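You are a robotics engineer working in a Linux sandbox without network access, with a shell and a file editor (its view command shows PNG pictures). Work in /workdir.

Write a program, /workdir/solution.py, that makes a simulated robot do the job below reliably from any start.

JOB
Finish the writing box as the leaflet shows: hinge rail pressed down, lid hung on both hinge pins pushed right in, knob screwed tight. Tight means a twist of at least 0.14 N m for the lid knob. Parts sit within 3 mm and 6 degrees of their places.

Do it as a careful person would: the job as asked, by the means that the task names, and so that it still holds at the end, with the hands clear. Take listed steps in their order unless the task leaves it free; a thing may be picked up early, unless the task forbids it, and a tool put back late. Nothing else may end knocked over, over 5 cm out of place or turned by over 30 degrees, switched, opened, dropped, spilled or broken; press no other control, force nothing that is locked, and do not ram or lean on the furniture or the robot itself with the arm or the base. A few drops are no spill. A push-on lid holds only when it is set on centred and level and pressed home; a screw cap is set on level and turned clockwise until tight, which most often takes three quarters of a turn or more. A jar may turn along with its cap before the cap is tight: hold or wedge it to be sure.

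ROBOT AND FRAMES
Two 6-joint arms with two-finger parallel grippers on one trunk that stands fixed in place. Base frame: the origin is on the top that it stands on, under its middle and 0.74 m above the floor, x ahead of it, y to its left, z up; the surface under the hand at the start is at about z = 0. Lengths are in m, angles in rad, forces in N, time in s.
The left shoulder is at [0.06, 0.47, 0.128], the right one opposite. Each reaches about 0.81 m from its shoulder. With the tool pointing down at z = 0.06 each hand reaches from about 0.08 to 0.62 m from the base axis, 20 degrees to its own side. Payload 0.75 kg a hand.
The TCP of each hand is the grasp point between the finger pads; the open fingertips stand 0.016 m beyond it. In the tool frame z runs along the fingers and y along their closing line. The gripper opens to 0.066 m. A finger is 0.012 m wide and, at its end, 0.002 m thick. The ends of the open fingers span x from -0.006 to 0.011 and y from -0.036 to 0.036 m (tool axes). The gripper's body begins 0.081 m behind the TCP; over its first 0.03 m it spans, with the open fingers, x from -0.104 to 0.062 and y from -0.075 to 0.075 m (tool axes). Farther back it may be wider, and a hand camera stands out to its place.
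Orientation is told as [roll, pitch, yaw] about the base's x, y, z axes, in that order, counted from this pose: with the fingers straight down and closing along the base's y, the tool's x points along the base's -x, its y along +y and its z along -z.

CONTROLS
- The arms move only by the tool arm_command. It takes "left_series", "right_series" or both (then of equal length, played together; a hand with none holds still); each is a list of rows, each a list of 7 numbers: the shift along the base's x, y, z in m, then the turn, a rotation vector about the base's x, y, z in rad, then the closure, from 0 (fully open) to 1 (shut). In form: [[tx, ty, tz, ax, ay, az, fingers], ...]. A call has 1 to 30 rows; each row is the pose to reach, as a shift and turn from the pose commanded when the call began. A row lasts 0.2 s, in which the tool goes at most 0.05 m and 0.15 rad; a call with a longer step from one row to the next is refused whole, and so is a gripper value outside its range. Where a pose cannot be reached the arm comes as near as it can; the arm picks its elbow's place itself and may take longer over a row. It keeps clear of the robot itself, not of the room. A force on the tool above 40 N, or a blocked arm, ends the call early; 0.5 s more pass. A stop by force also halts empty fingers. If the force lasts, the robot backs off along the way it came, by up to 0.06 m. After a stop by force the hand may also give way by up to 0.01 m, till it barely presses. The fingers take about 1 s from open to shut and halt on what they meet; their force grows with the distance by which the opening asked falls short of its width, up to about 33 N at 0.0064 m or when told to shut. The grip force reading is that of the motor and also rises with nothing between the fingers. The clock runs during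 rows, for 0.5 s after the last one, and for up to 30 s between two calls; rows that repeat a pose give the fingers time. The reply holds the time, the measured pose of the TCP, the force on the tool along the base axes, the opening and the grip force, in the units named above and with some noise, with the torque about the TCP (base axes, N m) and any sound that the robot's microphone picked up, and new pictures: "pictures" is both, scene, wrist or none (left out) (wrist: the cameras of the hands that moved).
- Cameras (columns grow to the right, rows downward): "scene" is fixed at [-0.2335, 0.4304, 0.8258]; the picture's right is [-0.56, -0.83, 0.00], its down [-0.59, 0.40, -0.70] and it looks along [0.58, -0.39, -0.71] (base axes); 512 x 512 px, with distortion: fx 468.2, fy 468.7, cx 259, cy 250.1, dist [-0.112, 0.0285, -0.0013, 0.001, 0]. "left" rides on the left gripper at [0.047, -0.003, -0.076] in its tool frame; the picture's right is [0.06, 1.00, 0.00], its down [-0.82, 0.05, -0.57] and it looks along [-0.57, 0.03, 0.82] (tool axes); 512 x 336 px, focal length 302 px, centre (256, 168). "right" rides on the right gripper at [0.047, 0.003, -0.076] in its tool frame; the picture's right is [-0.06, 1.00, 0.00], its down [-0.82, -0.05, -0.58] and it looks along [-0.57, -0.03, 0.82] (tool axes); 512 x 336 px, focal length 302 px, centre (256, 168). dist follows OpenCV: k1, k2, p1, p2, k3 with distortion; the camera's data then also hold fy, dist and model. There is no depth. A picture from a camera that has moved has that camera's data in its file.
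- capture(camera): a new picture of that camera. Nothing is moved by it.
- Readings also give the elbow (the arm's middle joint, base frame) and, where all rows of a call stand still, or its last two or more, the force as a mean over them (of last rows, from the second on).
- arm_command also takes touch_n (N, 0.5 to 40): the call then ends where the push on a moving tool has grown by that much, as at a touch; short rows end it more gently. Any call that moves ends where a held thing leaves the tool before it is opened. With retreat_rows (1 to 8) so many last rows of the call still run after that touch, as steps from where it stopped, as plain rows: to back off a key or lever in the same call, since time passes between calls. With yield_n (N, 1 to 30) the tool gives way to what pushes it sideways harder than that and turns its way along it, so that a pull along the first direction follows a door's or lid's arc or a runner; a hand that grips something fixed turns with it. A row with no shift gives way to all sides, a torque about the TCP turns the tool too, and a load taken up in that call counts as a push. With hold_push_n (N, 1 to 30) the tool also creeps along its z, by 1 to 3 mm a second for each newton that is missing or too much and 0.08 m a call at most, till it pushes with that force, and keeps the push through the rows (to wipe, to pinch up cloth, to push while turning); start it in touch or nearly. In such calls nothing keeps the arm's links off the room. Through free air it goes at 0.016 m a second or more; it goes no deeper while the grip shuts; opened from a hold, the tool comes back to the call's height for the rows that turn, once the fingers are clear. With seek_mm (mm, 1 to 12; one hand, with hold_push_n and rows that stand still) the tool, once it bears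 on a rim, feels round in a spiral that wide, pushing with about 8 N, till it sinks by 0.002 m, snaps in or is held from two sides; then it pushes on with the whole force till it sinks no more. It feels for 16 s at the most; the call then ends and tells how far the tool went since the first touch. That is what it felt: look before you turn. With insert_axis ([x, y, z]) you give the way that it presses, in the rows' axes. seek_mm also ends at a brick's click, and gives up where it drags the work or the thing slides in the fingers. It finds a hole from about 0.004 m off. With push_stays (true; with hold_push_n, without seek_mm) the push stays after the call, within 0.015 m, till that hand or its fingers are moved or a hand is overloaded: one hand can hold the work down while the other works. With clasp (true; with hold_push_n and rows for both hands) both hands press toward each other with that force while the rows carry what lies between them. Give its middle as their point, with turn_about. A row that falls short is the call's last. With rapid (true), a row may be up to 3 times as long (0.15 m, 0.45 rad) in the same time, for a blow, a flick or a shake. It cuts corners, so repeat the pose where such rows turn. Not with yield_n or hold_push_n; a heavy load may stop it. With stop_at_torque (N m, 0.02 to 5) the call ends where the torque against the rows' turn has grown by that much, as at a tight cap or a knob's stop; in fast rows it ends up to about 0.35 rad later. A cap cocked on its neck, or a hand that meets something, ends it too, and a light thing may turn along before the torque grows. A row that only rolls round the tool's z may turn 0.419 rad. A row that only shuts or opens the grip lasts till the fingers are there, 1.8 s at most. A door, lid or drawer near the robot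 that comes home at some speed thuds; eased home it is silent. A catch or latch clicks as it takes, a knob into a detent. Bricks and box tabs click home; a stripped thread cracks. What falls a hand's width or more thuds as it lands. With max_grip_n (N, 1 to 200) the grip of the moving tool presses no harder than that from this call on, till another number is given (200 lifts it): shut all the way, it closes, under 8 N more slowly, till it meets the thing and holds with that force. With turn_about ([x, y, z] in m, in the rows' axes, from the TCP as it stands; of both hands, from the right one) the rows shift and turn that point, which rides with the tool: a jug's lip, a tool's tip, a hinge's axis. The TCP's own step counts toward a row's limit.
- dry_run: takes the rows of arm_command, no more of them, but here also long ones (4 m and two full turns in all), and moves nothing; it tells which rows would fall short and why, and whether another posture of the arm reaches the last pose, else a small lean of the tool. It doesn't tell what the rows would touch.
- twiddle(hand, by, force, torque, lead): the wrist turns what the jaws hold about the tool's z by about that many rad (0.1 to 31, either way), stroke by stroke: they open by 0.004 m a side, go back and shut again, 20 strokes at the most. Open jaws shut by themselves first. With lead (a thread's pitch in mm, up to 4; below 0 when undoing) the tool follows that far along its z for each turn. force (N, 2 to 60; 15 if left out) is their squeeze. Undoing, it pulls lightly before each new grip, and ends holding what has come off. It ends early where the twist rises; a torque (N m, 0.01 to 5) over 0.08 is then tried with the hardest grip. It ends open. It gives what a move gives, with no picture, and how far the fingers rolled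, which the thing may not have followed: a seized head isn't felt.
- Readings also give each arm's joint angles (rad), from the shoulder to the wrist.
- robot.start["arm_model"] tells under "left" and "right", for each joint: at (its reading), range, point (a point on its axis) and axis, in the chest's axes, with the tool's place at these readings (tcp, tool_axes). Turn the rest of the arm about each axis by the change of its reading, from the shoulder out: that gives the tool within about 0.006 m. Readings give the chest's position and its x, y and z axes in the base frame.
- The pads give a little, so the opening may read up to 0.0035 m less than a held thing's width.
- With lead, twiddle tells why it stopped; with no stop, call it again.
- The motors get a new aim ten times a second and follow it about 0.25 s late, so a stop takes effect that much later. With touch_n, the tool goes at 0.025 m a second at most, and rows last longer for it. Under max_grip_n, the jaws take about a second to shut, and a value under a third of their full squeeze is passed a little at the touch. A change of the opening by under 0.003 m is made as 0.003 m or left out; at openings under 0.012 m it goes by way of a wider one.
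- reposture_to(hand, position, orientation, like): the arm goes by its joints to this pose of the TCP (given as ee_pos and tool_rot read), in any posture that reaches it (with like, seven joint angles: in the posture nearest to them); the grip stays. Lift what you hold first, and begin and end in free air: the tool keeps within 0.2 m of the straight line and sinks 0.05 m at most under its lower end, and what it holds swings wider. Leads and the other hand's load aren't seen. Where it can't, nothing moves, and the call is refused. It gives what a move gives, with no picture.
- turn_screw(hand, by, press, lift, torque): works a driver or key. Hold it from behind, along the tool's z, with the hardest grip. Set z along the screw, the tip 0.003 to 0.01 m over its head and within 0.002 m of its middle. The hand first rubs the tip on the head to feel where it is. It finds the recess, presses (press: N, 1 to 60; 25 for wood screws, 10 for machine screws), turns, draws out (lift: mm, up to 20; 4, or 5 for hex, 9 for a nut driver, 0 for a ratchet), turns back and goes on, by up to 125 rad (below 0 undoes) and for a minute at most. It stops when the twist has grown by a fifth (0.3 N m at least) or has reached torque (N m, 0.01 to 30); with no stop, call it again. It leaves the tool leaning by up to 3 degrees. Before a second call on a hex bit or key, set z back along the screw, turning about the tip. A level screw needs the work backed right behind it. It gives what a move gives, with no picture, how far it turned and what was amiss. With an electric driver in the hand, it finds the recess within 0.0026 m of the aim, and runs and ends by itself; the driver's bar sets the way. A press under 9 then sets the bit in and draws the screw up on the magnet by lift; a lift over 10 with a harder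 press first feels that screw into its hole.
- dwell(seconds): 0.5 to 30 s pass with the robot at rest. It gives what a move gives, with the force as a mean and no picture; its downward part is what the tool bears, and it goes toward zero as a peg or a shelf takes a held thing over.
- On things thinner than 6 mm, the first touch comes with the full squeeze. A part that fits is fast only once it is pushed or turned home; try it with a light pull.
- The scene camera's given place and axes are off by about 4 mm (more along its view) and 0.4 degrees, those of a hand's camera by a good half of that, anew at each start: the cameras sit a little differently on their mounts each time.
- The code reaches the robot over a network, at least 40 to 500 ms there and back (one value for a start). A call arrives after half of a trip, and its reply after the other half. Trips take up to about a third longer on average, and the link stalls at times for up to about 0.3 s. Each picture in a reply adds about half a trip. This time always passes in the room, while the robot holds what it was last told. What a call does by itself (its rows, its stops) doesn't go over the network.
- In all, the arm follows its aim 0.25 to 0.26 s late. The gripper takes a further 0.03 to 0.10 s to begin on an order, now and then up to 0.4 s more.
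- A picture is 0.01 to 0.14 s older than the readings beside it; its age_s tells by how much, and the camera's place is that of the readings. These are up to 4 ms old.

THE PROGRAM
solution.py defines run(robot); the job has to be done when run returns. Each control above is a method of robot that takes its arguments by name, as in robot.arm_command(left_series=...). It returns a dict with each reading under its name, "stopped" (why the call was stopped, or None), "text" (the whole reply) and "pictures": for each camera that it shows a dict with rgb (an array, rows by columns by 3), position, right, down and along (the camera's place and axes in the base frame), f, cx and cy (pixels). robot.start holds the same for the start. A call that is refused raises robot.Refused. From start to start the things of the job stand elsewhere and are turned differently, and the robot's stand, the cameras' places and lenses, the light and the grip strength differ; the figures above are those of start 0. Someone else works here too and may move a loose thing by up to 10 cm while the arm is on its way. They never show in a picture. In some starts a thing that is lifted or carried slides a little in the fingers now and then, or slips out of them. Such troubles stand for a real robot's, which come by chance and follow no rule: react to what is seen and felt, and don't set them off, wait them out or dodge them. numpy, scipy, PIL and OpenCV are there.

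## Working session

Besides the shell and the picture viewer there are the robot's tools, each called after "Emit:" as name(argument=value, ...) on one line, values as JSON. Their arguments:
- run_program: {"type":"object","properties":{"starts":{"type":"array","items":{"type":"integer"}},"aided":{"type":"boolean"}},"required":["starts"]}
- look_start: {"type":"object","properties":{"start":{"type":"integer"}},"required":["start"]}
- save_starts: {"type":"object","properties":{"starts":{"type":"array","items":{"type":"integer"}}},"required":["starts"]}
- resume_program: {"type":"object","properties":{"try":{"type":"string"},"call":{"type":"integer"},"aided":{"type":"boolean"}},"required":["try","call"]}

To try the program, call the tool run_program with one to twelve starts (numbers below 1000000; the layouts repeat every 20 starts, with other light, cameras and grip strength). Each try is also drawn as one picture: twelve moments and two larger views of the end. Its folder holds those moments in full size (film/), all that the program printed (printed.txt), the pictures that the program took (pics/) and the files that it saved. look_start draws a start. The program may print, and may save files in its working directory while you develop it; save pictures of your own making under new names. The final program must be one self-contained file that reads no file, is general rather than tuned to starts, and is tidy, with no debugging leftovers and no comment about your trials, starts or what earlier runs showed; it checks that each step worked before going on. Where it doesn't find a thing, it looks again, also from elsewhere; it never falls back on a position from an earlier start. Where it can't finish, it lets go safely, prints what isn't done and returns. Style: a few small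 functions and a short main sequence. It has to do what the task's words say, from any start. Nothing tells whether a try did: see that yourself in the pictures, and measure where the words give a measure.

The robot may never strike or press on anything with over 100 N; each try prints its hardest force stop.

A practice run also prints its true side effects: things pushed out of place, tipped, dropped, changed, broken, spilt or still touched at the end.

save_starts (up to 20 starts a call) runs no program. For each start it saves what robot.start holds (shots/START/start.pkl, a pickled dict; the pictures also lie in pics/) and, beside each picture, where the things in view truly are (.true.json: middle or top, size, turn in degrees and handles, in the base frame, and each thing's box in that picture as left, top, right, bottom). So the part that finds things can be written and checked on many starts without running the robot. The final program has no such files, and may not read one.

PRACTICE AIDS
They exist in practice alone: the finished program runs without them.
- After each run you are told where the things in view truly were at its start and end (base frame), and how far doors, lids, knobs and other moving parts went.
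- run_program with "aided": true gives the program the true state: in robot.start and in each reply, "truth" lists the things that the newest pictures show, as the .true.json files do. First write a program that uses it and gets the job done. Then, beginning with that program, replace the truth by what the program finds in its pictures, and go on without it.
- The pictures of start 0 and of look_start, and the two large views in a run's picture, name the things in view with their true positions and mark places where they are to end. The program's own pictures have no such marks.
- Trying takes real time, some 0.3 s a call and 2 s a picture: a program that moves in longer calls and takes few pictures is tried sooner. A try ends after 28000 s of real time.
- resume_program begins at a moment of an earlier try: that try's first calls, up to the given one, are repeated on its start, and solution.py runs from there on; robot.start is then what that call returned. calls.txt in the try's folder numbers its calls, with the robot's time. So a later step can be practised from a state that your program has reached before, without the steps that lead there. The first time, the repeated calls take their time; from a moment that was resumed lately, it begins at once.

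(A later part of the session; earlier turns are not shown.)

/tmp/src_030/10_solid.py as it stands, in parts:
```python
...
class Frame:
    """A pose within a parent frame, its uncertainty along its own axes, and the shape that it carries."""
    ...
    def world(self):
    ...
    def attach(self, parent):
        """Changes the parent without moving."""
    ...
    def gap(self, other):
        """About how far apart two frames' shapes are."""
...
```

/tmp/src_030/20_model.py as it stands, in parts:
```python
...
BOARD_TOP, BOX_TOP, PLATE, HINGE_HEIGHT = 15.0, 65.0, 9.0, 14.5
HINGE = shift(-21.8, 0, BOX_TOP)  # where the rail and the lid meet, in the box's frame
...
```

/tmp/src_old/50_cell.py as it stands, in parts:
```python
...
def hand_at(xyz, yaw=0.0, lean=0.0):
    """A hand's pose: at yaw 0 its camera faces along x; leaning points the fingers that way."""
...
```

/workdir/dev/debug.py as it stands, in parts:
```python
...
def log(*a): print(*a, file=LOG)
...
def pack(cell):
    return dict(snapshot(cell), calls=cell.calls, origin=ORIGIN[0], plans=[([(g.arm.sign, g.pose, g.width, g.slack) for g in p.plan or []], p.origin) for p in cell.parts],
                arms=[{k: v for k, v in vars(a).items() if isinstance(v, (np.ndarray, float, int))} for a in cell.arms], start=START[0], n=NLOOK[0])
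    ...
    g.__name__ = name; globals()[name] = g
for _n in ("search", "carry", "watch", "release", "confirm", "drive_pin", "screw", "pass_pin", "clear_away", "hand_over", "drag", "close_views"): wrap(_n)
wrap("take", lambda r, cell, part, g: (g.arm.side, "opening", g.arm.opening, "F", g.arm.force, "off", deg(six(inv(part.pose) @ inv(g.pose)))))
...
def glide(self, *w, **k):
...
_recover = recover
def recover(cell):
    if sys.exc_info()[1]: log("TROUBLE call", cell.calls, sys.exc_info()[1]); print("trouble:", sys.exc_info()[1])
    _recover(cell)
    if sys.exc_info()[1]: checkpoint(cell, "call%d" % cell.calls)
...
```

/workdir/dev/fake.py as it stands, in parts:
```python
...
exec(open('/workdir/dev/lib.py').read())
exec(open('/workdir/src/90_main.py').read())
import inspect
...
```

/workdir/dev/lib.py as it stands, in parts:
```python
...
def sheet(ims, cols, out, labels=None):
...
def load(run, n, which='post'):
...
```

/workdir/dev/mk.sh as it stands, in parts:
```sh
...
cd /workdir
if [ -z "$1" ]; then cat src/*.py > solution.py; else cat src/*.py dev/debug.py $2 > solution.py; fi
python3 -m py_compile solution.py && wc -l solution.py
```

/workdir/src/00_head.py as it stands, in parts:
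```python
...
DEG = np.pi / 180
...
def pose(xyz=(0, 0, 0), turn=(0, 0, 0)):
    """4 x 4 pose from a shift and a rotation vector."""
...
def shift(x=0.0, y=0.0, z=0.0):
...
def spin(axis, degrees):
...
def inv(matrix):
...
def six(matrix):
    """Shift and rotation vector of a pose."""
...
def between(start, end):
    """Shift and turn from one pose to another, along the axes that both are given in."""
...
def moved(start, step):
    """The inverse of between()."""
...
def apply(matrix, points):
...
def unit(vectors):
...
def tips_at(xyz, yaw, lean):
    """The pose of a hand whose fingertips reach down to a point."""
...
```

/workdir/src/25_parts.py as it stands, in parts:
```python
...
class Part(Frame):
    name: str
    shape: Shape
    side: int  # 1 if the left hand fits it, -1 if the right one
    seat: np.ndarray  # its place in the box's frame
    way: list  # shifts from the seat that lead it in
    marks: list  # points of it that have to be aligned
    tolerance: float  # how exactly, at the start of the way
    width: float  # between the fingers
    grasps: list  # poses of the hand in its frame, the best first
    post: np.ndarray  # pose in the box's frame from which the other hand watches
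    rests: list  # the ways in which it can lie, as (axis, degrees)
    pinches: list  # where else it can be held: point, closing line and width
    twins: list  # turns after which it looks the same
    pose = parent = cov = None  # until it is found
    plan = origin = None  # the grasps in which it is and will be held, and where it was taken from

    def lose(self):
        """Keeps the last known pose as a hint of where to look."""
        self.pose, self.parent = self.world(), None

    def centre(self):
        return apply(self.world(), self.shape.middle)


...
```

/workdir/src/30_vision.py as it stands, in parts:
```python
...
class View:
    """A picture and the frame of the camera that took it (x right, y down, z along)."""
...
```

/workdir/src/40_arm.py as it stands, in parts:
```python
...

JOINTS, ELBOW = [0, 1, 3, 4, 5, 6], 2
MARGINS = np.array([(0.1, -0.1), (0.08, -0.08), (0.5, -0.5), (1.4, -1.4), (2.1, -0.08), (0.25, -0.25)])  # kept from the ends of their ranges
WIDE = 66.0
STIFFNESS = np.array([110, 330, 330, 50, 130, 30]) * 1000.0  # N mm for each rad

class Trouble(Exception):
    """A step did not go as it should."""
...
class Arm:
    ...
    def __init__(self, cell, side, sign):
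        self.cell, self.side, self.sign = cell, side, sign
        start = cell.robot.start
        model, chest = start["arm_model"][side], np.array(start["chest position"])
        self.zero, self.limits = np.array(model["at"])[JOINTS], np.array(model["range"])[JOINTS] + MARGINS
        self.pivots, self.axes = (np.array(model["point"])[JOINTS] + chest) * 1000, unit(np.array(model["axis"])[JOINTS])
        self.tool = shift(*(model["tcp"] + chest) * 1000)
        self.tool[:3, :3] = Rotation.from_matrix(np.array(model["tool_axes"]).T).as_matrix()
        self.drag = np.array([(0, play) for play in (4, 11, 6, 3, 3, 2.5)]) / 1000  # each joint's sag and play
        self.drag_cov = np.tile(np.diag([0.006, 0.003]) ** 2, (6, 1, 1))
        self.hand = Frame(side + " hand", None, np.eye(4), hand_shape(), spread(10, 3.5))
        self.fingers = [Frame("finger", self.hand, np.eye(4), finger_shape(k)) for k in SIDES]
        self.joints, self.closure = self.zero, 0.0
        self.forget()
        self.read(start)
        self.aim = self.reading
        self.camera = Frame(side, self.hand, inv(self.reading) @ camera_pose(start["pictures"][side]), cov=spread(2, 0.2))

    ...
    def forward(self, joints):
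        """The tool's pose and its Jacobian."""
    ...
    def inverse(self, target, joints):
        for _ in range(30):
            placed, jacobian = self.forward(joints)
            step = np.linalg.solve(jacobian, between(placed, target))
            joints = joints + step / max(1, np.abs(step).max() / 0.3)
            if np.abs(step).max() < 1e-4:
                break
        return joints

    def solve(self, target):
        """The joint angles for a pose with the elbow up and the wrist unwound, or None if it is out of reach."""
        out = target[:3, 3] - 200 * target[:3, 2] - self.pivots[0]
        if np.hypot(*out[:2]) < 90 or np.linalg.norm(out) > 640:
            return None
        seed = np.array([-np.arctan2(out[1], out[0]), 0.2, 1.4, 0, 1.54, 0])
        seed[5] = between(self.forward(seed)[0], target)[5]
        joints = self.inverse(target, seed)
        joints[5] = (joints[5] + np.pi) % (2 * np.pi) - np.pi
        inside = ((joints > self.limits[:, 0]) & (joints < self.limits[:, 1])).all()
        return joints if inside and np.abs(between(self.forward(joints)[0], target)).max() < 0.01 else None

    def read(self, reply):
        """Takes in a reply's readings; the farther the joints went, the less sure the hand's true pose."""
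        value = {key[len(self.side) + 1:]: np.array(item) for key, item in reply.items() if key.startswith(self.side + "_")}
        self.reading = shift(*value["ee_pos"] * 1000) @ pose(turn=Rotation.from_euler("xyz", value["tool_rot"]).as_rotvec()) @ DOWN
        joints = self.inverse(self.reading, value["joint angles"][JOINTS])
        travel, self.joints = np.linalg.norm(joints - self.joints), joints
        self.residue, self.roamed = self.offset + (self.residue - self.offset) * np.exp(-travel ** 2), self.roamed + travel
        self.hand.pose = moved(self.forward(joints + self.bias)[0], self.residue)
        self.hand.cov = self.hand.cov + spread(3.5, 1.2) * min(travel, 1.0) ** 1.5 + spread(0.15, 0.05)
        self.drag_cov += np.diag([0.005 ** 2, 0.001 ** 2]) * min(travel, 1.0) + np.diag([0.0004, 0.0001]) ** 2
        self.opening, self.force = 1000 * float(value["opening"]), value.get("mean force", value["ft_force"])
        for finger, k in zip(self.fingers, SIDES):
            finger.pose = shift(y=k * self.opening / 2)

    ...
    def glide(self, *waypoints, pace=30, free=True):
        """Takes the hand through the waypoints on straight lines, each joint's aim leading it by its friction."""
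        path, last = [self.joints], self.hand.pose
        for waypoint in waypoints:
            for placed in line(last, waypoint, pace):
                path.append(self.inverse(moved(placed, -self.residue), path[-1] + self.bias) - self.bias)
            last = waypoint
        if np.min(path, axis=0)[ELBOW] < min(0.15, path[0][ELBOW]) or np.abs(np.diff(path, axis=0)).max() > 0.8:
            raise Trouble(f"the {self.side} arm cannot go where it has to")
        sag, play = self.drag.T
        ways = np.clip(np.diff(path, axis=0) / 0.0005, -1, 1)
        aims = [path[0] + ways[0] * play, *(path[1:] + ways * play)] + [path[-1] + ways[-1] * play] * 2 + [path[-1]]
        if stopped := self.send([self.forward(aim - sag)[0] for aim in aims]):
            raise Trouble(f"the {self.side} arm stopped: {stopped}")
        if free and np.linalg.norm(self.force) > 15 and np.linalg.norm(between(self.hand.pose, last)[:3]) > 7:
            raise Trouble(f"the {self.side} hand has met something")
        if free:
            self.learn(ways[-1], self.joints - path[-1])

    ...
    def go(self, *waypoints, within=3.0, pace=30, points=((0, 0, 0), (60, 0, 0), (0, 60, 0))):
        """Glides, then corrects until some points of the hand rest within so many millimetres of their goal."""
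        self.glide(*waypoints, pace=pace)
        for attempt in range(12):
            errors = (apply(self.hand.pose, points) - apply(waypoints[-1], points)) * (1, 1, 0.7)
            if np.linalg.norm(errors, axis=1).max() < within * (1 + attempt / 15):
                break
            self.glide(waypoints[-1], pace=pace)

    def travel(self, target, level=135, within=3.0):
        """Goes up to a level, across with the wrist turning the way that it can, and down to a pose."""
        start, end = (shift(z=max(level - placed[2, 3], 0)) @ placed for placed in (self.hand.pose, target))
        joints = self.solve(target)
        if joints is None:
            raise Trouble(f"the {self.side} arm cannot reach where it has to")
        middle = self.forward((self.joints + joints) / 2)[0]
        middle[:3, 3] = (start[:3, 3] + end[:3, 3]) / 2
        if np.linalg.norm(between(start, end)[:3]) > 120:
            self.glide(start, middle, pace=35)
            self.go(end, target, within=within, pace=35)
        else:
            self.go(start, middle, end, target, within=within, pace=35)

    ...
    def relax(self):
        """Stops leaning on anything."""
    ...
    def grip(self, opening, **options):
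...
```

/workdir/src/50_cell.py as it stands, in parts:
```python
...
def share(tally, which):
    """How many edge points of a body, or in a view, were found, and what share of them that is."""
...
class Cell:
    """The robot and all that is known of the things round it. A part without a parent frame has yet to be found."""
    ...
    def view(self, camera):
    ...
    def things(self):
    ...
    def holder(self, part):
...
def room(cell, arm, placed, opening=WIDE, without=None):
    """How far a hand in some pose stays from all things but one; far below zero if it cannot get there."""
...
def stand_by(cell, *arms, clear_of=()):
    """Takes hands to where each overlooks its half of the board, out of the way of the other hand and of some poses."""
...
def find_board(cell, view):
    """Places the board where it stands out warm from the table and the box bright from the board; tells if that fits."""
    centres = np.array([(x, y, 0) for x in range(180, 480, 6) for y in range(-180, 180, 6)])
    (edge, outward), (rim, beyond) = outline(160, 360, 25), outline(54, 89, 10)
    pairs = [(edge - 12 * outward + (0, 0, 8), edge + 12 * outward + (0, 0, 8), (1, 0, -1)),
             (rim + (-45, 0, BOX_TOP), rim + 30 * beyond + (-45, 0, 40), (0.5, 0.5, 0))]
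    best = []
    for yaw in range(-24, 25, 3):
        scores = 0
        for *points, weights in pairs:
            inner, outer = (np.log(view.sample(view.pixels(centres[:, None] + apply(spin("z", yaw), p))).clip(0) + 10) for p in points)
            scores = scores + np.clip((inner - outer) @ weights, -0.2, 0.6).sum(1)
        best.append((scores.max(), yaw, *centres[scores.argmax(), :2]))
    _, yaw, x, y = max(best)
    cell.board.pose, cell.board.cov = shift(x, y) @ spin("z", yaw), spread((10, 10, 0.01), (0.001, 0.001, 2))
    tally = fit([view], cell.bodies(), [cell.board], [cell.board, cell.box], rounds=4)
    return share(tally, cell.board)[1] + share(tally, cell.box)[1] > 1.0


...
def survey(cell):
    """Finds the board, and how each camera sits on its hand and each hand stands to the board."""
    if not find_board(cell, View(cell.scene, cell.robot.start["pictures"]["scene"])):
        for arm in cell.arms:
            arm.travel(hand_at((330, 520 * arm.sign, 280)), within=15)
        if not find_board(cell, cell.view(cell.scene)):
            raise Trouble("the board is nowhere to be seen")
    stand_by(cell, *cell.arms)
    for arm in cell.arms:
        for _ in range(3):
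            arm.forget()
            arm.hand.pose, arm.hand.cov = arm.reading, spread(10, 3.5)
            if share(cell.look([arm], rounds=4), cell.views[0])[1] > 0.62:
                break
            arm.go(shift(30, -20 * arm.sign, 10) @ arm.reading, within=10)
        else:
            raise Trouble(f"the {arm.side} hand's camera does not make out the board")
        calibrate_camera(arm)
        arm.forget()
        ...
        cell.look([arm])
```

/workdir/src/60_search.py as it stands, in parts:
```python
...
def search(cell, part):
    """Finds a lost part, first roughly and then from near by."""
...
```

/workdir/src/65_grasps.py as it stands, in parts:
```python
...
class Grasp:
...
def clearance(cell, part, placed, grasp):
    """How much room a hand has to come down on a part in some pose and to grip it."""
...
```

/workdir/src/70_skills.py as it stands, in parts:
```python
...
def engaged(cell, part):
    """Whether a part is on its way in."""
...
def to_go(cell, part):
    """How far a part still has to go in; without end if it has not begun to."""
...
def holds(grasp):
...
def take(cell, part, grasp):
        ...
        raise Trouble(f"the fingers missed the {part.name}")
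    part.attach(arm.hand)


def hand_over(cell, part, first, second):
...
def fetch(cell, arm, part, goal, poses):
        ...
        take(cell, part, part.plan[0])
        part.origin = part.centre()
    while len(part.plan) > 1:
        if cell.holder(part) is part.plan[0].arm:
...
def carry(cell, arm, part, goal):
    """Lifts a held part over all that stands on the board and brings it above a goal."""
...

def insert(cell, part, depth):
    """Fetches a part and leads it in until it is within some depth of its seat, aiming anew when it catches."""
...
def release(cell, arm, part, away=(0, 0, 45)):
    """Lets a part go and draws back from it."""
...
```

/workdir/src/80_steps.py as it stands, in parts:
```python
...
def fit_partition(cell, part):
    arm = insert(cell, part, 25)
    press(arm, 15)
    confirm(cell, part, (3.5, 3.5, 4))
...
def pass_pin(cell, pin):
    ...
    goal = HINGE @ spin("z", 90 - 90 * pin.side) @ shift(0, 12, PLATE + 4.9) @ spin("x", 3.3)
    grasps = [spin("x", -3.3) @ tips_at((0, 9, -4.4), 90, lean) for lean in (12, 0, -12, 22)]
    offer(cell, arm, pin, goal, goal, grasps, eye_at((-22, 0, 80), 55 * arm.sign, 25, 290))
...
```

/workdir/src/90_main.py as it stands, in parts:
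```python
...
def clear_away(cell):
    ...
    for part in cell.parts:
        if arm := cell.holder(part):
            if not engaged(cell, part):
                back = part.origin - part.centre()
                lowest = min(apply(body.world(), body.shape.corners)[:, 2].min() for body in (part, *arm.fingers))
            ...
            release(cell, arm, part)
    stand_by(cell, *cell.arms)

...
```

View /workdir/runs/034_start34/pics/011_scene.png

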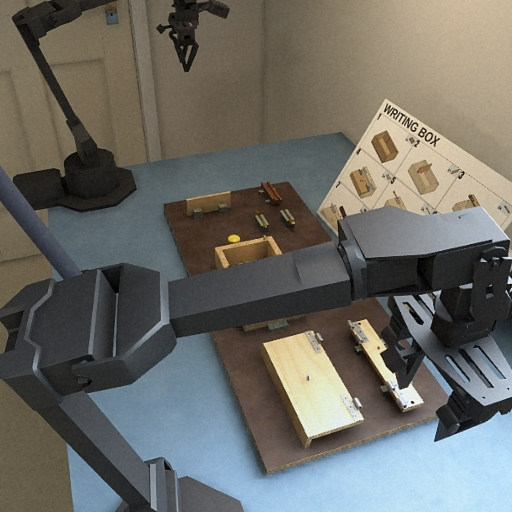

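```bash
cd /workdir; python3 - <<'E'
import re,glob
for f in sorted(glob.glob('runs/03[0-4]_*/log.txt')):
    s=open(f).read()
    if '= fit_partition' not in s: continue
    s=s[s.index('= fit_partition'):]; s=s[:s.index('=========')] if '=========' in s else s
    out=[]; tilt=''; 
    for l in s.split('\n'):
        if m:=re.search(r'partition moved .* at \[(.*?)\] est-true \[(.*?)\].* tilt (\d+)',l):
            v=[float(x) for x in m[1].split()]; e=[float(x) for x in m[2].split()]; last='x%+.1f y%+.1f z%.0f rx%.1f ry%.1f T%s'%(v[0]-e[0]+45,v[1]-e[1]-30,v[2]-e[2]-21,v[3],v[4],m[3])
        if l.startswith('  direct_grasp'): out.append('G'+l.split()[2])
        if l.startswith('  align'): out.append('A('+last+')')
        if 'RUB' in l: out.append('rub')
        if l.startswith('  feed'): out.append('F('+last+')')
        if l.startswith('TROUBLE'): out.append('!('+last[last.index('z'):]+')')
        if l.startswith('release'): out.append('OK')
    print(f[5:-8],' '.join(out)[:420])
E
```

```text
030_start11 G[0] !(z-3 rx-0.1 ry-0.1 T0) G[2] A(x+0.1 y+0.1 z46 rx0.1 ry0.1 T1) F(x+0.5 y-0.4 z1 rx-0.3 ry-0.1 T0) OK
030_start14 G[0] !(z-3 rx-0.2 ry-0.1 T0) G[0] A(x-0.0 y+0.1 z46 rx0.1 ry0.1 T1) F(x+1.1 y+0.2 z43 rx-0.3 ry-0.3 T1) A(x-0.2 y+0.0 z47 rx-0.8 ry0.1 T1) F(x-0.1 y-0.4 z43 rx0.1 ry-0.3 T1) A(x+0.7 y+0.2 z46 rx-0.6 ry0.0 T1) F(x-0.1 y+0.6 z42 rx0.3 ry-0.4 T0) A(x+0.8 y+0.6 z46 rx-0.1 ry-0.1 T1) F(x+0.8 y+0.0 z43 rx0.7 ry-0.4 T1) A(x-0.4 y-0.5 z46 rx-0.9 ry0.3 T2) F(x-0.3 y+0.2 z-0 rx-0.3 ry0.1 T1) OK
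030_start17 G[0] !(z-3 rx-0.1 ry-0.1 T0) G[4] !(z-1 rx-40.8 ry-7.5 T0) G[4] !(z-1 rx-39.9 ry-7.8 T0) G[0] A(x+1.7 y+1.8 z46 rx0.7 ry0.4 T0) F(x-0.3 y+0.0 z-0 rx-0.3 ry-0.1 T0) OK
030_start3 G[0] !(z-3 rx-0.1 ry-0.2 T0) G[] A(x+0.7 y+0.6 z46 rx-0.2 ry-0.1 T178) F(x+0.6 y-3.0 z44 rx-1.6 ry-0.1 T178) A(x-0.4 y+0.7 z46 rx0.1 ry0.0 T179) F(x+0.6 y+0.5 z-0 rx-0.6 ry-0.4 T179) OK
030_start5 G[0] !(z-3 rx-0.1 ry-0.3 T0) G[] !(z-3 rx-0.1 ry-0.3 T0) G[] !(z-3 rx-0.1 ry-0.3 T0) G[] !(z-3 rx-0.1 ry-0.3 T0) G[] !(z-3 rx-0.1 ry-0.3 T0) G[] !(z-3 rx-0.1 ry-0.3 T0) G[] !(z-3 rx-0.1 ry-0.3 T0) G[]
030_start9 G[0] !(z-3 rx-0.0 ry-0.2 T0) G[] A(x+0.0 y-0.5 z46 rx0.0 ry-0.2 T180) F(x+0.8 y-0.3 z43 rx-0.2 ry-0.2 T180) A(x-0.4 y-0.1 z46 rx0.1 ry0.1 T179) F(x+0.4 y-0.2 z0 rx-0.2 ry0.5 T180) OK
031_start1 G[0] A(x-0.0 y+0.3 z46 rx0.2 ry0.2 T1) F(x+1.2 y-0.2 z43 rx1.3 ry-0.8 T0) A(x-0.1 y+0.2 z46 rx-0.3 ry0.3 T1) F(x+1.0 y+0.6 z42 rx0.1 ry-0.5 T1) A(x+0.0 y+0.0 z47 rx0.7 ry-0.2 T1) F(x-0.1 y-3.2 z44 rx-2.3 ry-0.3 T2) A(x+0.0 y-0.1 z46 rx0.3 ry-0.1 T0) F(x+1.0 y-0.2 z43 rx-0.5 ry-0.4 T1) A(x-0.1 y+0.2 z46 rx0.3 ry-0.0 T1) F(x+0.8 y-1.0 z43 rx-1.1 ry-0.5 T1) !(z43 rx-1.1 ry-0.5 T1) A(x+0.7 y-0.2 z46 rx0.1 ry0.1 T0) F(x-0
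031_start10 G[0] A(x+0.1 y+0.5 z46 rx0.5 ry-0.2 T0) F(x+0.6 y+0.3 z0 rx-0.8 ry-0.2 T1) OK
031_start6 G[0] A(x+0.1 y+0.4 z46 rx-0.0 ry0.0 T0) F(x+0.6 y-0.4 z-0 rx-0.1 ry-0.1 T0) OK
033_start10 G[0] !(z-3 rx-0.2 ry-1.5 T0) G[0] A(x+0.1 y+0.4 z46 rx0.1 ry-0.1 T1) F(x+0.4 y-0.4 z0 rx-0.6 ry-0.1 T1) OK
033_start12 G[0] !(z-3 rx-0.1 ry-0.2 T0) G[] A(x+0.3 y-0.2 z46 rx0.3 ry-0.2 T179) rub F(x+0.4 y-0.2 z-0 rx-0.5 ry-0.2 T179) OK
033_start15 G[0] A(x+0.4 y+0.3 z46 rx0.1 ry-0.2 T0) rub F(x+1.4 y+0.3 z0 rx0.1 ry-0.3 T0) OK
033_start16 G[0] A(x+0.0 y-0.2 z46 rx-0.2 ry0.7 T1) rub F(x+1.2 y-4.4 z44 rx-0.7 ry-0.0 T1) A(x+0.1 y+0.0 z46 rx-0.1 ry-0.1 T1) F(x-0.6 y+0.4 z-0 rx-0.4 ry-0.0 T1) OK
033_start4 G[0] A(x+0.1 y+0.1 z46 rx-0.5 ry-0.1 T1) rub F(x+1.0 y+0.5 z0 rx-0.0 ry-0.3 T0) OK
033_start8 G[0] !(z74 rx0.6 ry-0.2 T0) G[] !(z25 rx91.3 ry0.2 T90) G[] A(x-0.1 y+0.3 z46 rx0.0 ry0.1 T1) F(x+0.6 y+0.6 z1 rx-0.8 ry-1.3 T2) OK
034_start22 G[0] A(x+0.2 y+0.4 z47 rx0.2 ry-0.0 T1) F(x+1.1 y+0.8 z13 rx-0.3 ry-0.4 T1) !(z7 rx0.3 ry-1.0 T1) OK
034_start23 G[0] A(x+0.3 y+1.0 z46 rx-0.5 ry-0.7 T1) rub F(x+0.5 y+0.4 z-0 rx-0.4 ry-0.1 T1) OK
034_start27 G[0] A(x-0.3 y-0.4 z46 rx-0.7 ry0.5 T1) rub F(x+1.4 y-0.2 z20 rx-0.8 ry-4.0 T3) !(z19 rx-0.5 ry-4.4 T3) !(z18 rx0.9 ry-3.9 T2) !(z16 rx0.9 ry-5.0 T2) A(x-0.1 y-1.1 z46 rx-0.5 ry0.1 T2) rub F(x+2.1 y-3.2 z44 rx-1.1 ry-0.7 T3) A(x-0.2 y-0.2 z47 rx-0.5 ry0.1 T1) F(x+0.5 y-0.0 z-0 rx0.3 ry-0.1 T0) OK
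034_start31 G[0] A(x+0.2 y+0.1 z46 rx0.7 ry-0.1 T0) F(x+1.3 y+0.1 z-0 rx-0.6 ry-0.1 T1) OK
034_start33 G[0] A(x+0.5 y-0.2 z46 rx-0.1 ry-0.7 T1) rub F(x+0.6 y-0.2 z1 rx-0.6 ry-0.7 T1) OK
034_start37 G[0] A(x+0.3 y+0.4 z46 rx0.3 ry0.1 T1) rub F(x+0.3 y-0.5 z19 rx-0.6 ry-0.7 T3) !(z18 rx-0.9 ry-1.5 T3) !(z17 rx-0.6 ry-3.2 T3) !(z15 rx-0.2 ry-2.9 T2) !(z9 rx0.3 ry-2.1 T1) !(z3 rx-0.0 ry-1.4 T1) A(x+0.7 y-0.3 z46 rx0.6 ry-0.4 T1) F(x-0.2 y+0.3 z-0 rx-0.5 ry-0.1 T1) OK
034_start39 G[0] A(x+0.4 y-0.4 z46 rx-0.4 ry0.1 T1) F(x+0.5 y-0.1 z0 rx-0.1 ry0.1 T0) OK
```

Emit:
save_starts(starts=[20,21,22,23,24,25,26,27,28,29,30,31,32,33,34,35,36,37,38,39])

```text
shots/20: start.pkl, pics/000_scene.true.json, pics/000_right.true.json, pics/000_left.true.json
shots/21: start.pkl, pics/000_scene.true.json, pics/000_right.true.json, pics/000_left.true.json
shots/22: start.pkl, pics/000_scene.true.json, pics/000_right.true.json, pics/000_left.true.json
shots/23: start.pkl, pics/000_scene.true.json, pics/000_right.true.json, pics/000_left.true.json
shots/24: start.pkl, pics/000_scene.true.json, pics/000_right.true.json, pics/000_left.true.json
shots/25: start.pkl, pics/000_scene.true.json, pics/000_right.true.json, pics/000_left.true.json
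shots/26: start.pkl, pics/000_scene.true.json, pics/000_right.true.json, pics/000_left.true.json
shots/27: start.pkl, pics/000_scene.true.json, pics/000_right.true.json, pics/000_left.true.json
shots/28: start.pkl, pics/000_scene.true.json, pics/000_right.true.json, pics/000_left.true.json
shots/29: start.pkl, pics/000_scene.true.json, pics/000_right.true.json, pics/000_left.true.json
shots/30: start.pkl, pics/000_scene.true.json, pics/000_right.true.json, pics/000_left.true.json
shots/31: start.pkl, pics/000_scene.true.json, pics/000_right.true.json, pics/000_left.true.json
shots/32: start.pkl, pics/000_scene.true.json, pics/000_right.true.json, pics/000_left.true.json
shots/33: start.pkl, pics/000_scene.true.json, pics/000_right.true.json, pics/000_left.true.json
shots/34: start.pkl, pics/000_scene.true.json, pics/000_right.true.json, pics/000_left.true.json
shots/35: start.pkl, pics/000_scene.true.json, pics/000_right.true.json, pics/000_left.true.json
shots/36: start.pkl, pics/000_scene.true.json, pics/000_right.true.json, pics/000_left.true.json
shots/37: start.pkl, pics/000_scene.true.json, pics/000_right.true.json, pics/000_left.true.json
shots/38: start.pkl, pics/000_scene.true.json, pics/000_right.true.json, pics/000_left.true.json
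shots/39: start.pkl, pics/000_scene.true.json, pics/000_right.true.json, pics/000_left.true.json
```

```bash
cd /workdir; cat > dev/t44.py <<'E'
# find_board on saved starts
exec(open('/workdir/dev/lib.py').read())
B={**{k:(320,-40) for k in (0,2,3,4,8,12,13)},1:(320,10),5:(270,10),17:(270,10),**{k:(370,-40) for k in (6,11,14,16)},**{k:(370,10) for k in (7,18,19)},**{k:(370,60) for k in (9,10,15)}}
_fit=fit; T=[None]
def fit(*a,**k): T[0]=_fit(*a,**k); return T[0]
ims=[]
for n in eval(sys.argv[1]):
    class F: start=pickle.load(open(f'/workdir/shots/{n}/start.pkl','rb'))
    cell=Cell(F); v=View(cell.scene,F.start['pictures']['scene']); ok=find_board(cell,v)
    print(n,ok,'cam',cell.scene.pose[:3,3].round(),'err',(cell.board.pose[:2,3]-B[n%20]).round(),'yaw %.1f'%(six(cell.board.pose)[5]/DEG),np.array(share(T[0],cell.board)),np.array(share(T[0],cell.box)))
    ims.append(cv2.resize(F.start['pictures']['scene']['rgb'][...,::-1],(256,256),interpolation=cv2.INTER_AREA))
sheet(ims,5,'/tmp/a.png',list(eval(sys.argv[1])))
E
python3 dev/t44.py 'range(20,40)'
```

```text
20 True cam [-110.  369.  878.] err [6. 4.] yaw 0.1 [578.9    0.79] [392.3   0.9]
21 True cam [ -71. -537.  908.] err [-8.  8.] yaw 0.2 [395.88   0.72] [375.91   0.96]
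22 True cam [-252.  456.  758.] err [5. 2.] yaw 0.2 [456.65   0.74] [344.61   0.88]
23 True cam [-59. 394. 906.] err [-4.  5.] yaw 0.0 [556.35   0.8 ] [409.36   0.92]
24 True cam [  38. -557.  917.] err [-5.  9.] yaw 0.5 [314.84   0.61] [358.76   0.93]
25 True cam [-307. -929.  981.] err [  6. -19.] yaw -0.4 [378.92   0.65] [312.49   0.94]
26 True cam [-203.  515.  625.] err [-2. 11.] yaw 0.9 [641.28   0.69] [468.26   0.91]
27 True cam [-196.  503.  723.] err [-8.  8.] yaw 0.2 [504.43   0.66] [420.05   0.88]
28 True cam [-165. -727. 1162.] err [-13.  -5.] yaw 0.2 [353.34   0.74] [319.78   0.88]
29 True cam [  -0. -583.  900.] err [4. 0.] yaw -0.6 [351.74   0.72] [326.5    0.94]
30 True cam [-112. -920. 1007.] err [ -7. -17.] yaw -0.1 [331.81   0.67] [271.2    0.82]
31 True cam [-199.  418.  786.] err [ 2. -6.] yaw 0.3 [564.17   0.77] [389.12   0.87]
32 True cam [-183.  510.  758.] err [-8. -1.] yaw -0.1 [551.58   0.72] [403.44   0.9 ]
33 True cam [-63. 500. 882.] err [ 1. -3.] yaw -0.4 [527.36   0.8 ] [389.74   0.92]
34 False cam [  66. -767.  726.] err [ 2. 11.] yaw -0.3 [316.56   0.52] [152.78   0.38]
35 True cam [-166. -510.  867.] err [-6.  5.] yaw 0.1 [423.38   0.71] [358.86   0.94]
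36 True cam [ -19. -588.  977.] err [12.  7.] yaw -0.3 [405.79   0.78] [370.55   0.94]
37 True cam [  13. -742.  768.] err [-5. -5.] yaw -0.1 [343.09   0.6 ] [223.77   0.63]
38 True cam [ -403. -1172.  1215.] err [-4. -9.] yaw 0.1 [250.54   0.6 ] [162.7   0.6]
39 True cam [-113. -458.  896.] err [5. 2.] yaw -0.1 [473.53   0.83] [336.57   0.88]
```

View /tmp/a.png

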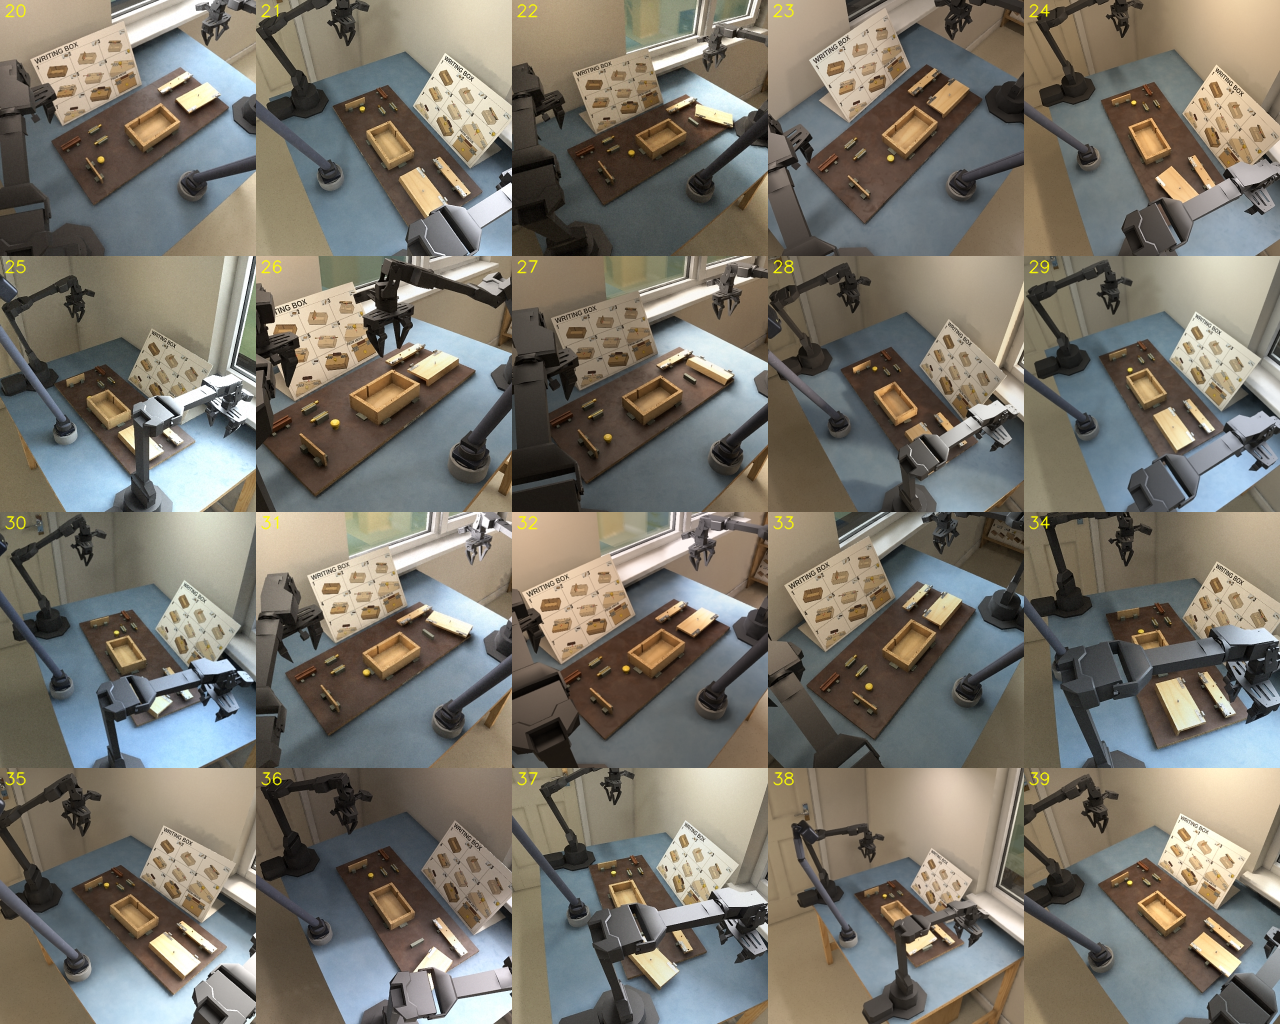

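```bash
cd /workdir; python3 - <<'E'
def sub(path, old, new):
    s=open(path).read(); assert s.count(old)==1,(path,old,s.count(old)); open(path,'w').write(s.replace(old,new))
A='src/40_arm.py'
sub(A,'np.array(model["range"])[JOINTS] + MARGINS\n','np.array(model["range"])[JOINTS]\n')
s=open(A).read(); a=s.index('    def solve('); b=s.index('    def read(')
s=s[:a]+'''    def solve(self, target, caution=1.0):
        """The joint angles for a pose with the elbow up and the wrist unwound, or None if it is out of reach."""
        target = moved(target, -self.offset)
        out = target[:3, 3] - 200 * target[:3, 2] - self.pivots[0]
        if np.hypot(*out[:2]) < 90 or np.linalg.norm(out) > 640:
            return None
        seed = np.array([-np.arctan2(out[1], out[0]), 0.2, 1.4, 0, 1.54, 0])
        seed[5] = between(self.forward(seed)[0], target)[5]
        joints = self.inverse(target, seed) - self.bias
        joints[5] = (joints[5] + np.pi) % (2 * np.pi) - np.pi
        low, high = (self.limits + caution * MARGINS).T
        there = np.abs(between(self.forward(joints + self.bias)[0], target)).max() < 0.01
        return joints if there and (low < joints).all() and (joints < high).all() else None

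'''+s[b:]
s=s.replace('        joints = self.solve(target)\n','        joints = self.solve(target, caution=0.4)\n')
open(A,'w').write(s)
C='src/50_cell.py'
sub(C,'share(tally, cell.box)[1] > 1.0','share(tally, cell.box)[1] > 0.85')
sub(C,'''    if not find_board(cell, View(cell.scene, cell.robot.start["pictures"]["scene"])):
        for arm in cell.arms:
            arm.travel(hand_at((330, 520 * arm.sign, 280)), within=15)
        if not find_board(cell, cell.view(cell.scene)):
            raise Trouble("the board is nowhere to be seen")
''','''    places = [(500, 570, 180), (330, 700, 200), (230, 330, 180)]
    while not find_board(cell, cell.view(cell.scene)):
        if not places:
            raise Trouble("the board is nowhere to be seen")
        for arm in cell.arms:  # an arm may be hiding it
            arm.travel(hand_at(np.multiply(places[0], (1, arm.sign, 1))), within=15)
        places.pop(0)
''')
sub('src/80_steps.py','''    arm = insert(cell, part, 25)
''','''    arm = insert(cell, part, 5)
''')
E
cat > /tmp/q.py <<'E'
exec(open('/workdir/dev/lib.py').read())
for B in ((370,60),(370,-40),(270,10)):
    cell=Cell(Fake); cell.board.pose=shift(*B); print(B)
    def el(a,T):
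        r=[a.solve(shift(z=z)@T,0) for z in (0,max(150-T[2,3],55))]
        return '--' if any(j is None for j in r) else '%.2f'%min(j[2] for j in r)
    for p in cell.parts:
        a=cell.arm(p.side); T=cell.box.world()@p.seat
        print('  ',p.name,[el(a,T@g) for g in p.grasps][:14],'post',el(a.other,cell.box.world()@p.post), 'pick',[el(a,p.world()@g) for g in p.grasps] if p.parent else '')
    pin=cell.pins[1]; goal = HINGE @ spin("z", 90 - 90 * pin.side) @ shift(0, 12, PLATE + 4.9) @ spin("x", 3.3)
    gs=[spin("x", -3.3) @ tips_at((0, 9, -4.4), 90, lean) for lean in (12,0,-12,22)]
    print('   pass',[el(cell.left,cell.box.world()@goal@g) for g in gs],'pick',[(el(cell.left,pin.world()@g),round(clearance(cell,pin,pin.world(),Grasp(cell.left,g,9.8)),1)) for g in gs],'take',[el(cell.right,cell.box.world()@goal@g) for g in pin.grasps])
E
python3 /tmp/q.py
```

```text
(370, 60)
   partition ['1.39', '1.31', '1.53', '1.48', '1.24', '1.14'] post 1.45 pick ['2.17', '2.10', '2.31', '2.25', '2.04', '1.96']
   hinge rail ['0.81', '--', '--', '0.62', '--'] post 1.77 pick ['1.48', '1.34', '1.19', '1.43', '1.29']
   lid ['0.75', '--', '--', '1.03', '0.74', '--', '--', '1.02', '0.71', '--', '--', '0.98', '0.66', '--'] post 1.73 pick 
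   left pin ['1.84', '1.77', '1.65', '1.88'] post 0.48 pick ['1.87', '1.82', '1.75', '1.89']
   right pin ['1.47', '1.37', '1.18', '1.54'] post 1.40 pick ['--', '--', '--', '--']
   knob ['1.44', '1.42', '1.62', '1.58', '1.78', '1.72', '1.94', '1.86', '2.07', '1.97'] post 1.99 pick 
   pen rest ['1.36', '1.52', '1.17'] post 1.83 pick ['1.65', '1.69', '1.61']
   pass ['1.20', '0.92', '0.48', '1.39'] pick [('1.36', np.float64(2.3)), ('1.23', np.float64(4.1)), ('1.08', np.float64(5.1)), ('1.47', np.float64(1.4))] take ['1.00', '0.83', '--', '1.11']
(370, -40)
   partition ['0.78', '0.63', '0.99', '0.91', '0.44', '--'] post 1.75 pick ['1.97', '1.91', '2.10', '2.05', '1.85', '1.77']
   hinge rail ['1.37', '1.13', '0.86', '1.29', '1.05'] post 1.55 pick ['1.64', '1.56', '1.47', '1.61', '1.53']
   lid ['1.39', '1.12', '0.78', '1.55', '1.38', '1.12', '0.80', '1.53', '1.38', '1.13', '0.81', '1.53', '1.34', '1.13'] post 1.48 pick 
   left pin ['1.54', '1.45', '1.28', '1.61'] post 1.30 pick ['1.71', '1.64', '1.53', '1.75']
   right pin ['1.79', '1.72', '1.59', '1.84'] post 0.75 pick ['--', '--', '--', '--']
   knob ['0.86', '0.83', '1.15', '1.10', '1.38', '1.32', '1.56', '1.49', '1.72', '1.64'] post 2.24 pick 
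   pen rest ['0.81', '1.09', '--'] post 2.11 pick ['1.55', '1.63', '1.47']
   pass ['--', '--', '--', '0.83'] pick [('1.01', np.float64(2.3)), ('0.74', np.float64(4.1)), ('--', -99), ('1.19', np.float64(1.4))] take ['1.48', '1.39', '1.20', '1.55']
(270, 10)
   partition ['1.37', '1.33', '1.46', '1.43', '1.29', '1.23'] post 1.85 pick ['2.29', '2.25', '2.37', '2.34', '2.21', '2.16']
   hinge rail ['1.45', '1.20', '0.91', '1.36', '1.11'] post 1.95 pick ['1.96', '1.84', '1.74', '1.91', '1.81']
   lid ['1.34', '1.07', '0.71', '1.50', '1.35', '1.07', '0.69', '1.51', '1.31', '1.07', '0.77', '1.45', '1.33', '1.07'] post 1.87 pick 
   left pin ['1.97', '1.89', '1.74', '2.02'] post 1.17 pick ['2.12', '2.07', '1.97', '2.16']
   right pin ['1.90', '1.82', '1.67', '1.96'] post 1.28 pick ['--', '--', '--', '--']
   knob ['1.41', '1.41', '1.60', '1.58', '1.77', '1.75', '1.92', '1.89', '2.06', '2.03'] post 2.23 pick 
   pen rest ['1.45', '1.63', '1.25'] post 2.10 pick ['2.00', '2.06', '1.93']
   pass ['1.24', '0.94', '0.42', '1.45'] pick [('1.62', np.float64(2.3)), ('1.47', np.float64(4.1)), ('1.32', np.float64(5.1)), ('1.74', np.float64(1.4))] take ['1.55', '1.44', '1.24', '1.62']
```

```bash
cd /workdir; cat > /tmp/q.py <<'E'
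exec(open('/workdir/dev/lib.py').read())
cell=Cell(Fake); a=cell.left
print(a.pivots, a.axes, a.tool, apply(inv(a.tool),a.pivots), sep='\n')
w=apply(inv(a.tool),a.pivots[4])
for e in (0.035,0.15,0.25,0.3,0.4,0.5,0.7,0.9):
    T=a.forward(np.array([0,0.8,e,0,1.6,0]))[0]; print(e,np.linalg.norm(apply(T,w)-a.pivots[1]), np.linalg.norm(T[:3,3]-200*T[:3,2]-a.pivots[0]))
E
python3 /tmp/q.py
```

```text
[[ 60.2 470.   80. ]
 [ 60.2 470.  128. ]
 [ 52.  474.3 433.7]
 [211.  390.6 521.7]
 [290.4 348.7 565.6]
 [289.3 349.3 460.9]]
[[ 0.    0.   -1.  ]
 [ 0.47  0.88  0.  ]
 [ 0.47  0.88  0.  ]
 [-0.79  0.42 -0.44]
 [ 0.47  0.88 -0.  ]
 [ 0.01 -0.01  1.  ]]
[[ -1.    -0.    -0.01 288.3 ]
 [ -0.     1.     0.01 349.8 ]
 [  0.01   0.01  -1.   365.9 ]
 [  0.     0.     0.     1.  ]]
[[ 225.12  118.68  288.88]
 [ 225.62  118.94  240.88]
 [ 236.96  124.89  -64.69]
 [  78.89   41.65 -154.77]
 [  -0.04   -0.02 -199.71]
 [  -0.02    0.01  -95.01]]
0.035 603.8734804698279 634.1973176301682
0.15 605.6708798992406 633.8964584565248
0.25 605.6067381856092 631.9365348402024
0.3 605.0069244296228 630.3655634102688
0.4 602.6736857326451 626.0465540487515
0.5 598.8342202516626 620.1676138470282
0.7 586.6787487248913 603.7931835388678
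0.9 568.6620007706331 581.4075670073838
```

```bash
cd /workdir; python3 - <<'E'
def sub(path, old, new):
    s=open(path).read(); assert s.count(old)==1,(path,old,s.count(old)); open(path,'w').write(s.replace(old,new))
A='src/40_arm.py'
sub(A,'JOINTS, ELBOW = [0, 1, 3, 4, 5, 6], 2\n','JOINTS = [0, 1, 3, 4, 5, 6]\n')
sub(A,'(0.5, -0.5), (1.4','(0.55, -0.5), (1.4')
sub(A,'WIDE = 66.0\n','SPAN, WIDE = 599.0, 66.0  # from shoulder to wrist, and between the fingers\n')
sub(A,'''        out = target[:3, 3] - 200 * target[:3, 2] - self.pivots[0]
        if np.hypot(*out[:2]) < 90 or np.linalg.norm(out) > 640:
''','''        out = self.stretch(target)
        if np.hypot(*out[:2]) < 90 or np.linalg.norm(out) > SPAN + 6:
''')
sub(A,'''    def solve(self, target, caution=1.0):
''','''    def stretch(self, placed):
        """The way from the shoulder to the wrist."""
        return apply(placed @ inv(self.tool), self.pivots[4]) - self.pivots[1]

    def drawn_in(self, placed):
        """A pose, moved toward the shoulder if the arm does not reach that far."""
        out = self.stretch(moved(placed, -self.residue))
        return shift(*unit(out * (1, 1, 0)) * min(SPAN - np.linalg.norm(out), 0)) @ placed

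    def solve(self, target, caution=1.0):
''')
sub(A,'self.inverse(moved(placed, -self.residue), path[-1] + self.bias)','self.inverse(moved(self.drawn_in(placed), -self.residue), path[-1] + self.bias)')
sub(A,'if np.min(path, axis=0)[ELBOW] < min(0.15, path[0][ELBOW]) or np.abs','if np.abs')
sub(A,'joints = self.solve(target, caution=0.4)','joints = self.solve(self.drawn_in(target), caution=0.3)')
sub(A,'''            errors = (apply(self.hand.pose, points) - apply(waypoints[-1], points))''','''            errors = (apply(self.hand.pose, points) - apply(self.drawn_in(waypoints[-1]), points))''')
sub('src/80_steps.py','for lean in (12, 0, -12, 22)]','for lean in (22, 12, 30)]')
sub('src/25_parts.py','''    plan = origin = None  # the grasps in which it is and will be held, and where it was taken from
''','''    plan, setbacks = None, 0  # the grasps in which it is and will be held, and how often the present one has failed
''')
S='src/70_skills.py'
sub(S,'''        part.origin = part.centre()
''','')
sub(S,'''    part.attach(arm.hand)
''','''    part.attach(arm.hand)
    part.setbacks = 0
''')
s=open(S).read(); a=s.index('def recover(')
s=s[:a]+'''def put_down(cell, arm, part):
    """Lets a part go where it is if it has begun to go in, and otherwise on a free spot of the board."""
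    if not engaged(cell, part):
        lowest = min(apply(body.world(), body.shape.corners)[:, 2].min() for body in (part, *arm.fingers))
        lowered = shift(*-part.centre()[:2], BOARD_TOP + 11 - lowest) @ arm.hand.pose

        def space(placed):
            ghost = Frame(part.name, None, placed @ part.pose, part.shape)
            return min(10, room(cell, arm, placed, without=part), *(ghost.gap(thing) for thing in cell.things() if thing is not part))

        spots = [apply(cell.board.pose, (x, y * arm.sign, 0)) for y in range(160, 321, 20) for x in range(-60, 121, 30)]
        target = max((shift(*spot) @ lowered for spot in spots), key=space)
        stand_by(cell, arm.other)
        carry(cell, arm, part, inv(cell.box.world()) @ target @ part.pose)
        arm.go(shift(z=-10) @ target, pace=10)
    release(cell, arm, part)
    part.lose()


def recover(cell):
    """Stops all leaning, notices what has slipped out of a hand, gives up a grasp that keeps failing, and draws back empty hands."""
    for arm in cell.arms:
        arm.relax()
        if held := next((part for part in cell.parts if part.parent is arm.hand), None):
            arm.grip(0)
            if any(holds(grasp) for grasp in held.plan if grasp.arm is arm):
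                held.setbacks += 1
                continue
            held.lose()
        if arm.closure > 0:
            arm.grip(min(arm.opening + 10, WIDE))
            height = arm.hand.pose[2, 3]
            arm.go(shift(z=135 - height) @ arm.hand.pose if height < 130 else arm.hand.pose @ shift(z=-40), pace=15, within=10)
            arm.grip(WIDE)
    for part in cell.parts:
        if cell.holder(part) and part.setbacks > 2:
            put_down(cell, cell.holder(part), part)
'''
open(S,'w').write(s)
M='src/90_main.py'
s=open(M).read(); a=s.index('        if arm := cell.holder(part):'); b=s.index('    stand_by(cell, *cell.arms)')
s=s[:a]+'''        if arm := cell.holder(part):
            put_down(cell, arm, part)
'''+s[b:]
open(M,'w').write(s)
D='dev/debug.py'
sub(D,'for g in p.plan or []], p.origin)','for g in p.plan or []], 0)')
sub(D,'"drag", "close_views")','"drag", "close_views", "put_down")')
E
sed -n '/^def carry/,/^def watch/p' src/70_skills.py; sed -n '30,80p' dev/fake.py
```

```text
def carry(cell, arm, part, goal):
    """Lifts a held part over all that stands on the board and brings it above a goal."""
    target = cell.box.world() @ goal @ inv(part.pose)
    top = max(apply(thing.world(), thing.shape.corners)[:, 2].max() for thing in cell.things() if thing is not part)
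    hangs = max(placed[2, 3] - apply(placed @ part.pose, part.shape.corners)[:, 2].min() for placed in (arm.hand.pose, target))
    level = max(top + 24 + max(hangs, 18), target[2, 3])
    arm.glide(shift(z=min(30, max(level - arm.hand.pose[2, 3], 1))) @ arm.hand.pose, pace=10)
    arm.travel(shift(z=level - target[2, 3]) @ target, level)


def watch(cell, arm, post, work):
                        if th in held: continue
                        g=min(p.gap(th) for p in (arm.hand,*arm.fingers))
                        if g<4: s.note(f'{arm.side}-{th.name}',g)
                        g=min([p.gap(th) for p in held]+[99])
                        if g<8 and i>6 and i<len(rows)-4: s.note(f'{held[0].name}-{th.name}',g)
                    arm.hand.pose=keep
            s.cmd[arm.side]=T
            s.state[arm.side+'_ee_pos']=T[:3,3]/1000; s.state[arm.side+'_tool_rot']=Rotation.from_matrix((T@DOWN)[:3,:3]).as_euler('xyz')
            s.state[arm.side+'_joint angles']=np.insert(j,2,0)
            o=(1-rows[-1][6])*66
            near=[p for p in cell.parts if p.parent and min(np.linalg.norm(apply(p.world(),p.shape.corners)-T[:3,3],axis=1))<42 and (p.parent is arm.hand or getattr(s,'wants',None) is p)]
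            s.state[arm.side+'_opening']=max([o]+[p.width-1 for p in near])/1000
        return dict(s.state,stopped=None,text='snap')
    def twiddle(s,**kw): return dict(s.state,stopped='twist',text='')
def trial(n):
    global Cell,recognise,find_board,calibrate_camera,take,recover,release
    r=Robot(n)
    T={t['name']:t for t in json.load(open(glob.glob(f'/workdir/shots/{n}/pics/*scene*.true.json')[0]))['things']}
    o=np.array(T["box partition"]["centre"]) * 1000 - [-65, 290, 39]
    def rec(cell,vs,part):
        part.parent=cell.board; part.cov=spread(1,1)
        if part is cell.lid:
            t=T['box lid']; part.pose=shift(*(np.array(t['centre'])*1000-o))@spin('z',t['yaw']+90)@spin('y',-t['tilt'])@shift(45,0,-1.7)
        else: part.pose=shift(*(np.array(T['lid knob']['centre'])*1000-o-[0,0,12]))
        return 1
    def fb(cell,v): r.cell=cell; cell.board.pose=shift(*o); return True
    recognise,find_board,calibrate_camera=rec,fb,lambda arm:None
    global keep; keep=lambda c,v:v
    def look(self,arms,parts=(),rounds=3):
        self.views=[None]; r.looks=getattr(r,'looks',0)+1
        for p in parts:
            if p.parent in [a.hand for a in self.arms] and np.abs(misplacement(self,p,p.seat)).max()<8: p.pose=inv(p.parent.pose)@self.box.world()@p.seat
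            if p.parent is self.box and engaged(self,p): p.pose=p.seat if p not in self.pins or not getattr(p,'first',True) else shift(y=3*p.side)@p.seat; p.first=False
        return {(None,b):np.array([50,50]) for b in self.things()}
    Cell.look=look
    def tk(cell,part,G):
        arm,grasp=G.arm,G.pose; r.wants=part; k=[i for i,g in enumerate(part.grasps) if g is grasp]
        print('   ',part.name,arm.side,k,'joints',arm.solve(part.world()@grasp),'room %.1f'%min(room(cell,arm,part.world()@grasp,part.width+s,part) for s in (0,SLACK)),'seat %.1f'%min(room(cell,arm,cell.box.world()@part.seat@grasp,part.width+s,part) for s in (0,SLACK))) if VERB else 0
        _take(cell,part,G); r.wants=None
    take=tk
    def rc(cell):
        if sys.exc_info()[1]: print('   TROUBLE',sys.exc_info()[1])
        _recover(cell)
    recover=rc
    def rl(cell,arm,part,*a):
        if engaged(cell,part): part.pose=inv(arm.hand.pose)@cell.box.world()@part.seat
        _release(cell,arm,part,*a)
    Arm.learn=lambda *a:None
    init=Arm.__init__
    def ini(self,*a): init(self,*a); self.drag[:]=0
    Arm.__init__=ini; Arm.push=lambda self,*a:self.send([self.aim])
```

```bash
cd /workdir; python3 - <<'E'
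def sub(path, old, new):
    s=open(path).read(); assert s.count(old)==1,(path,old,s.count(old)); open(path,'w').write(s.replace(old,new))
S='src/70_skills.py'
sub(S,'''    """Lets a part go where it is if it has begun to go in, and otherwise on a free spot of the board."""
    if not engaged(cell, part):
''','''    """Lets a part go where it is if it is well on its way in, and otherwise on a free spot of the board."""
    if to_go(cell, part) > 0.6 * np.linalg.norm(part.way[0]):
        if engaged(cell, part):
            draw_out(cell, arm, part)
''')
sub(S,'''        arm.relax()
        arm.glide(cell.box.world() @ entry @ inv(part.pose), pace=8, free=False)
''','''        draw_out(cell, arm, part)
''')
sub(S,'''def insert(''','''def draw_out(cell, arm, part):
    arm.relax()
    arm.glide(cell.box.world() @ shift(*part.way[0]) @ part.seat @ inv(part.pose), pace=8, free=False)


def insert(''')
E
sed -n '80,120p' dev/fake.py
```

```text
    Arm.__init__=ini; Arm.push=lambda self,*a:self.send([self.aim])
    t0=time.time(); print('start',n,o); run(r); Arm.__init__=init
    print('   calls',r.calls,'looks',r.looks,'t %.0f'%(time.time()-t0))
    for k,v in r.worst.items():
        if VERB or 'joint' in k[0] or k[0]=='hands' or not k[1].startswith(('take','drive','feed','release','screw','align')) or 'leaflet' in k[0]: print('     ',k,round(v,2))
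_take,_recover,_release=take,recover,release
VERB='-v' in sys.argv
for n in sys.argv[1:]:
    if n!='-v': trial(int(n))
```

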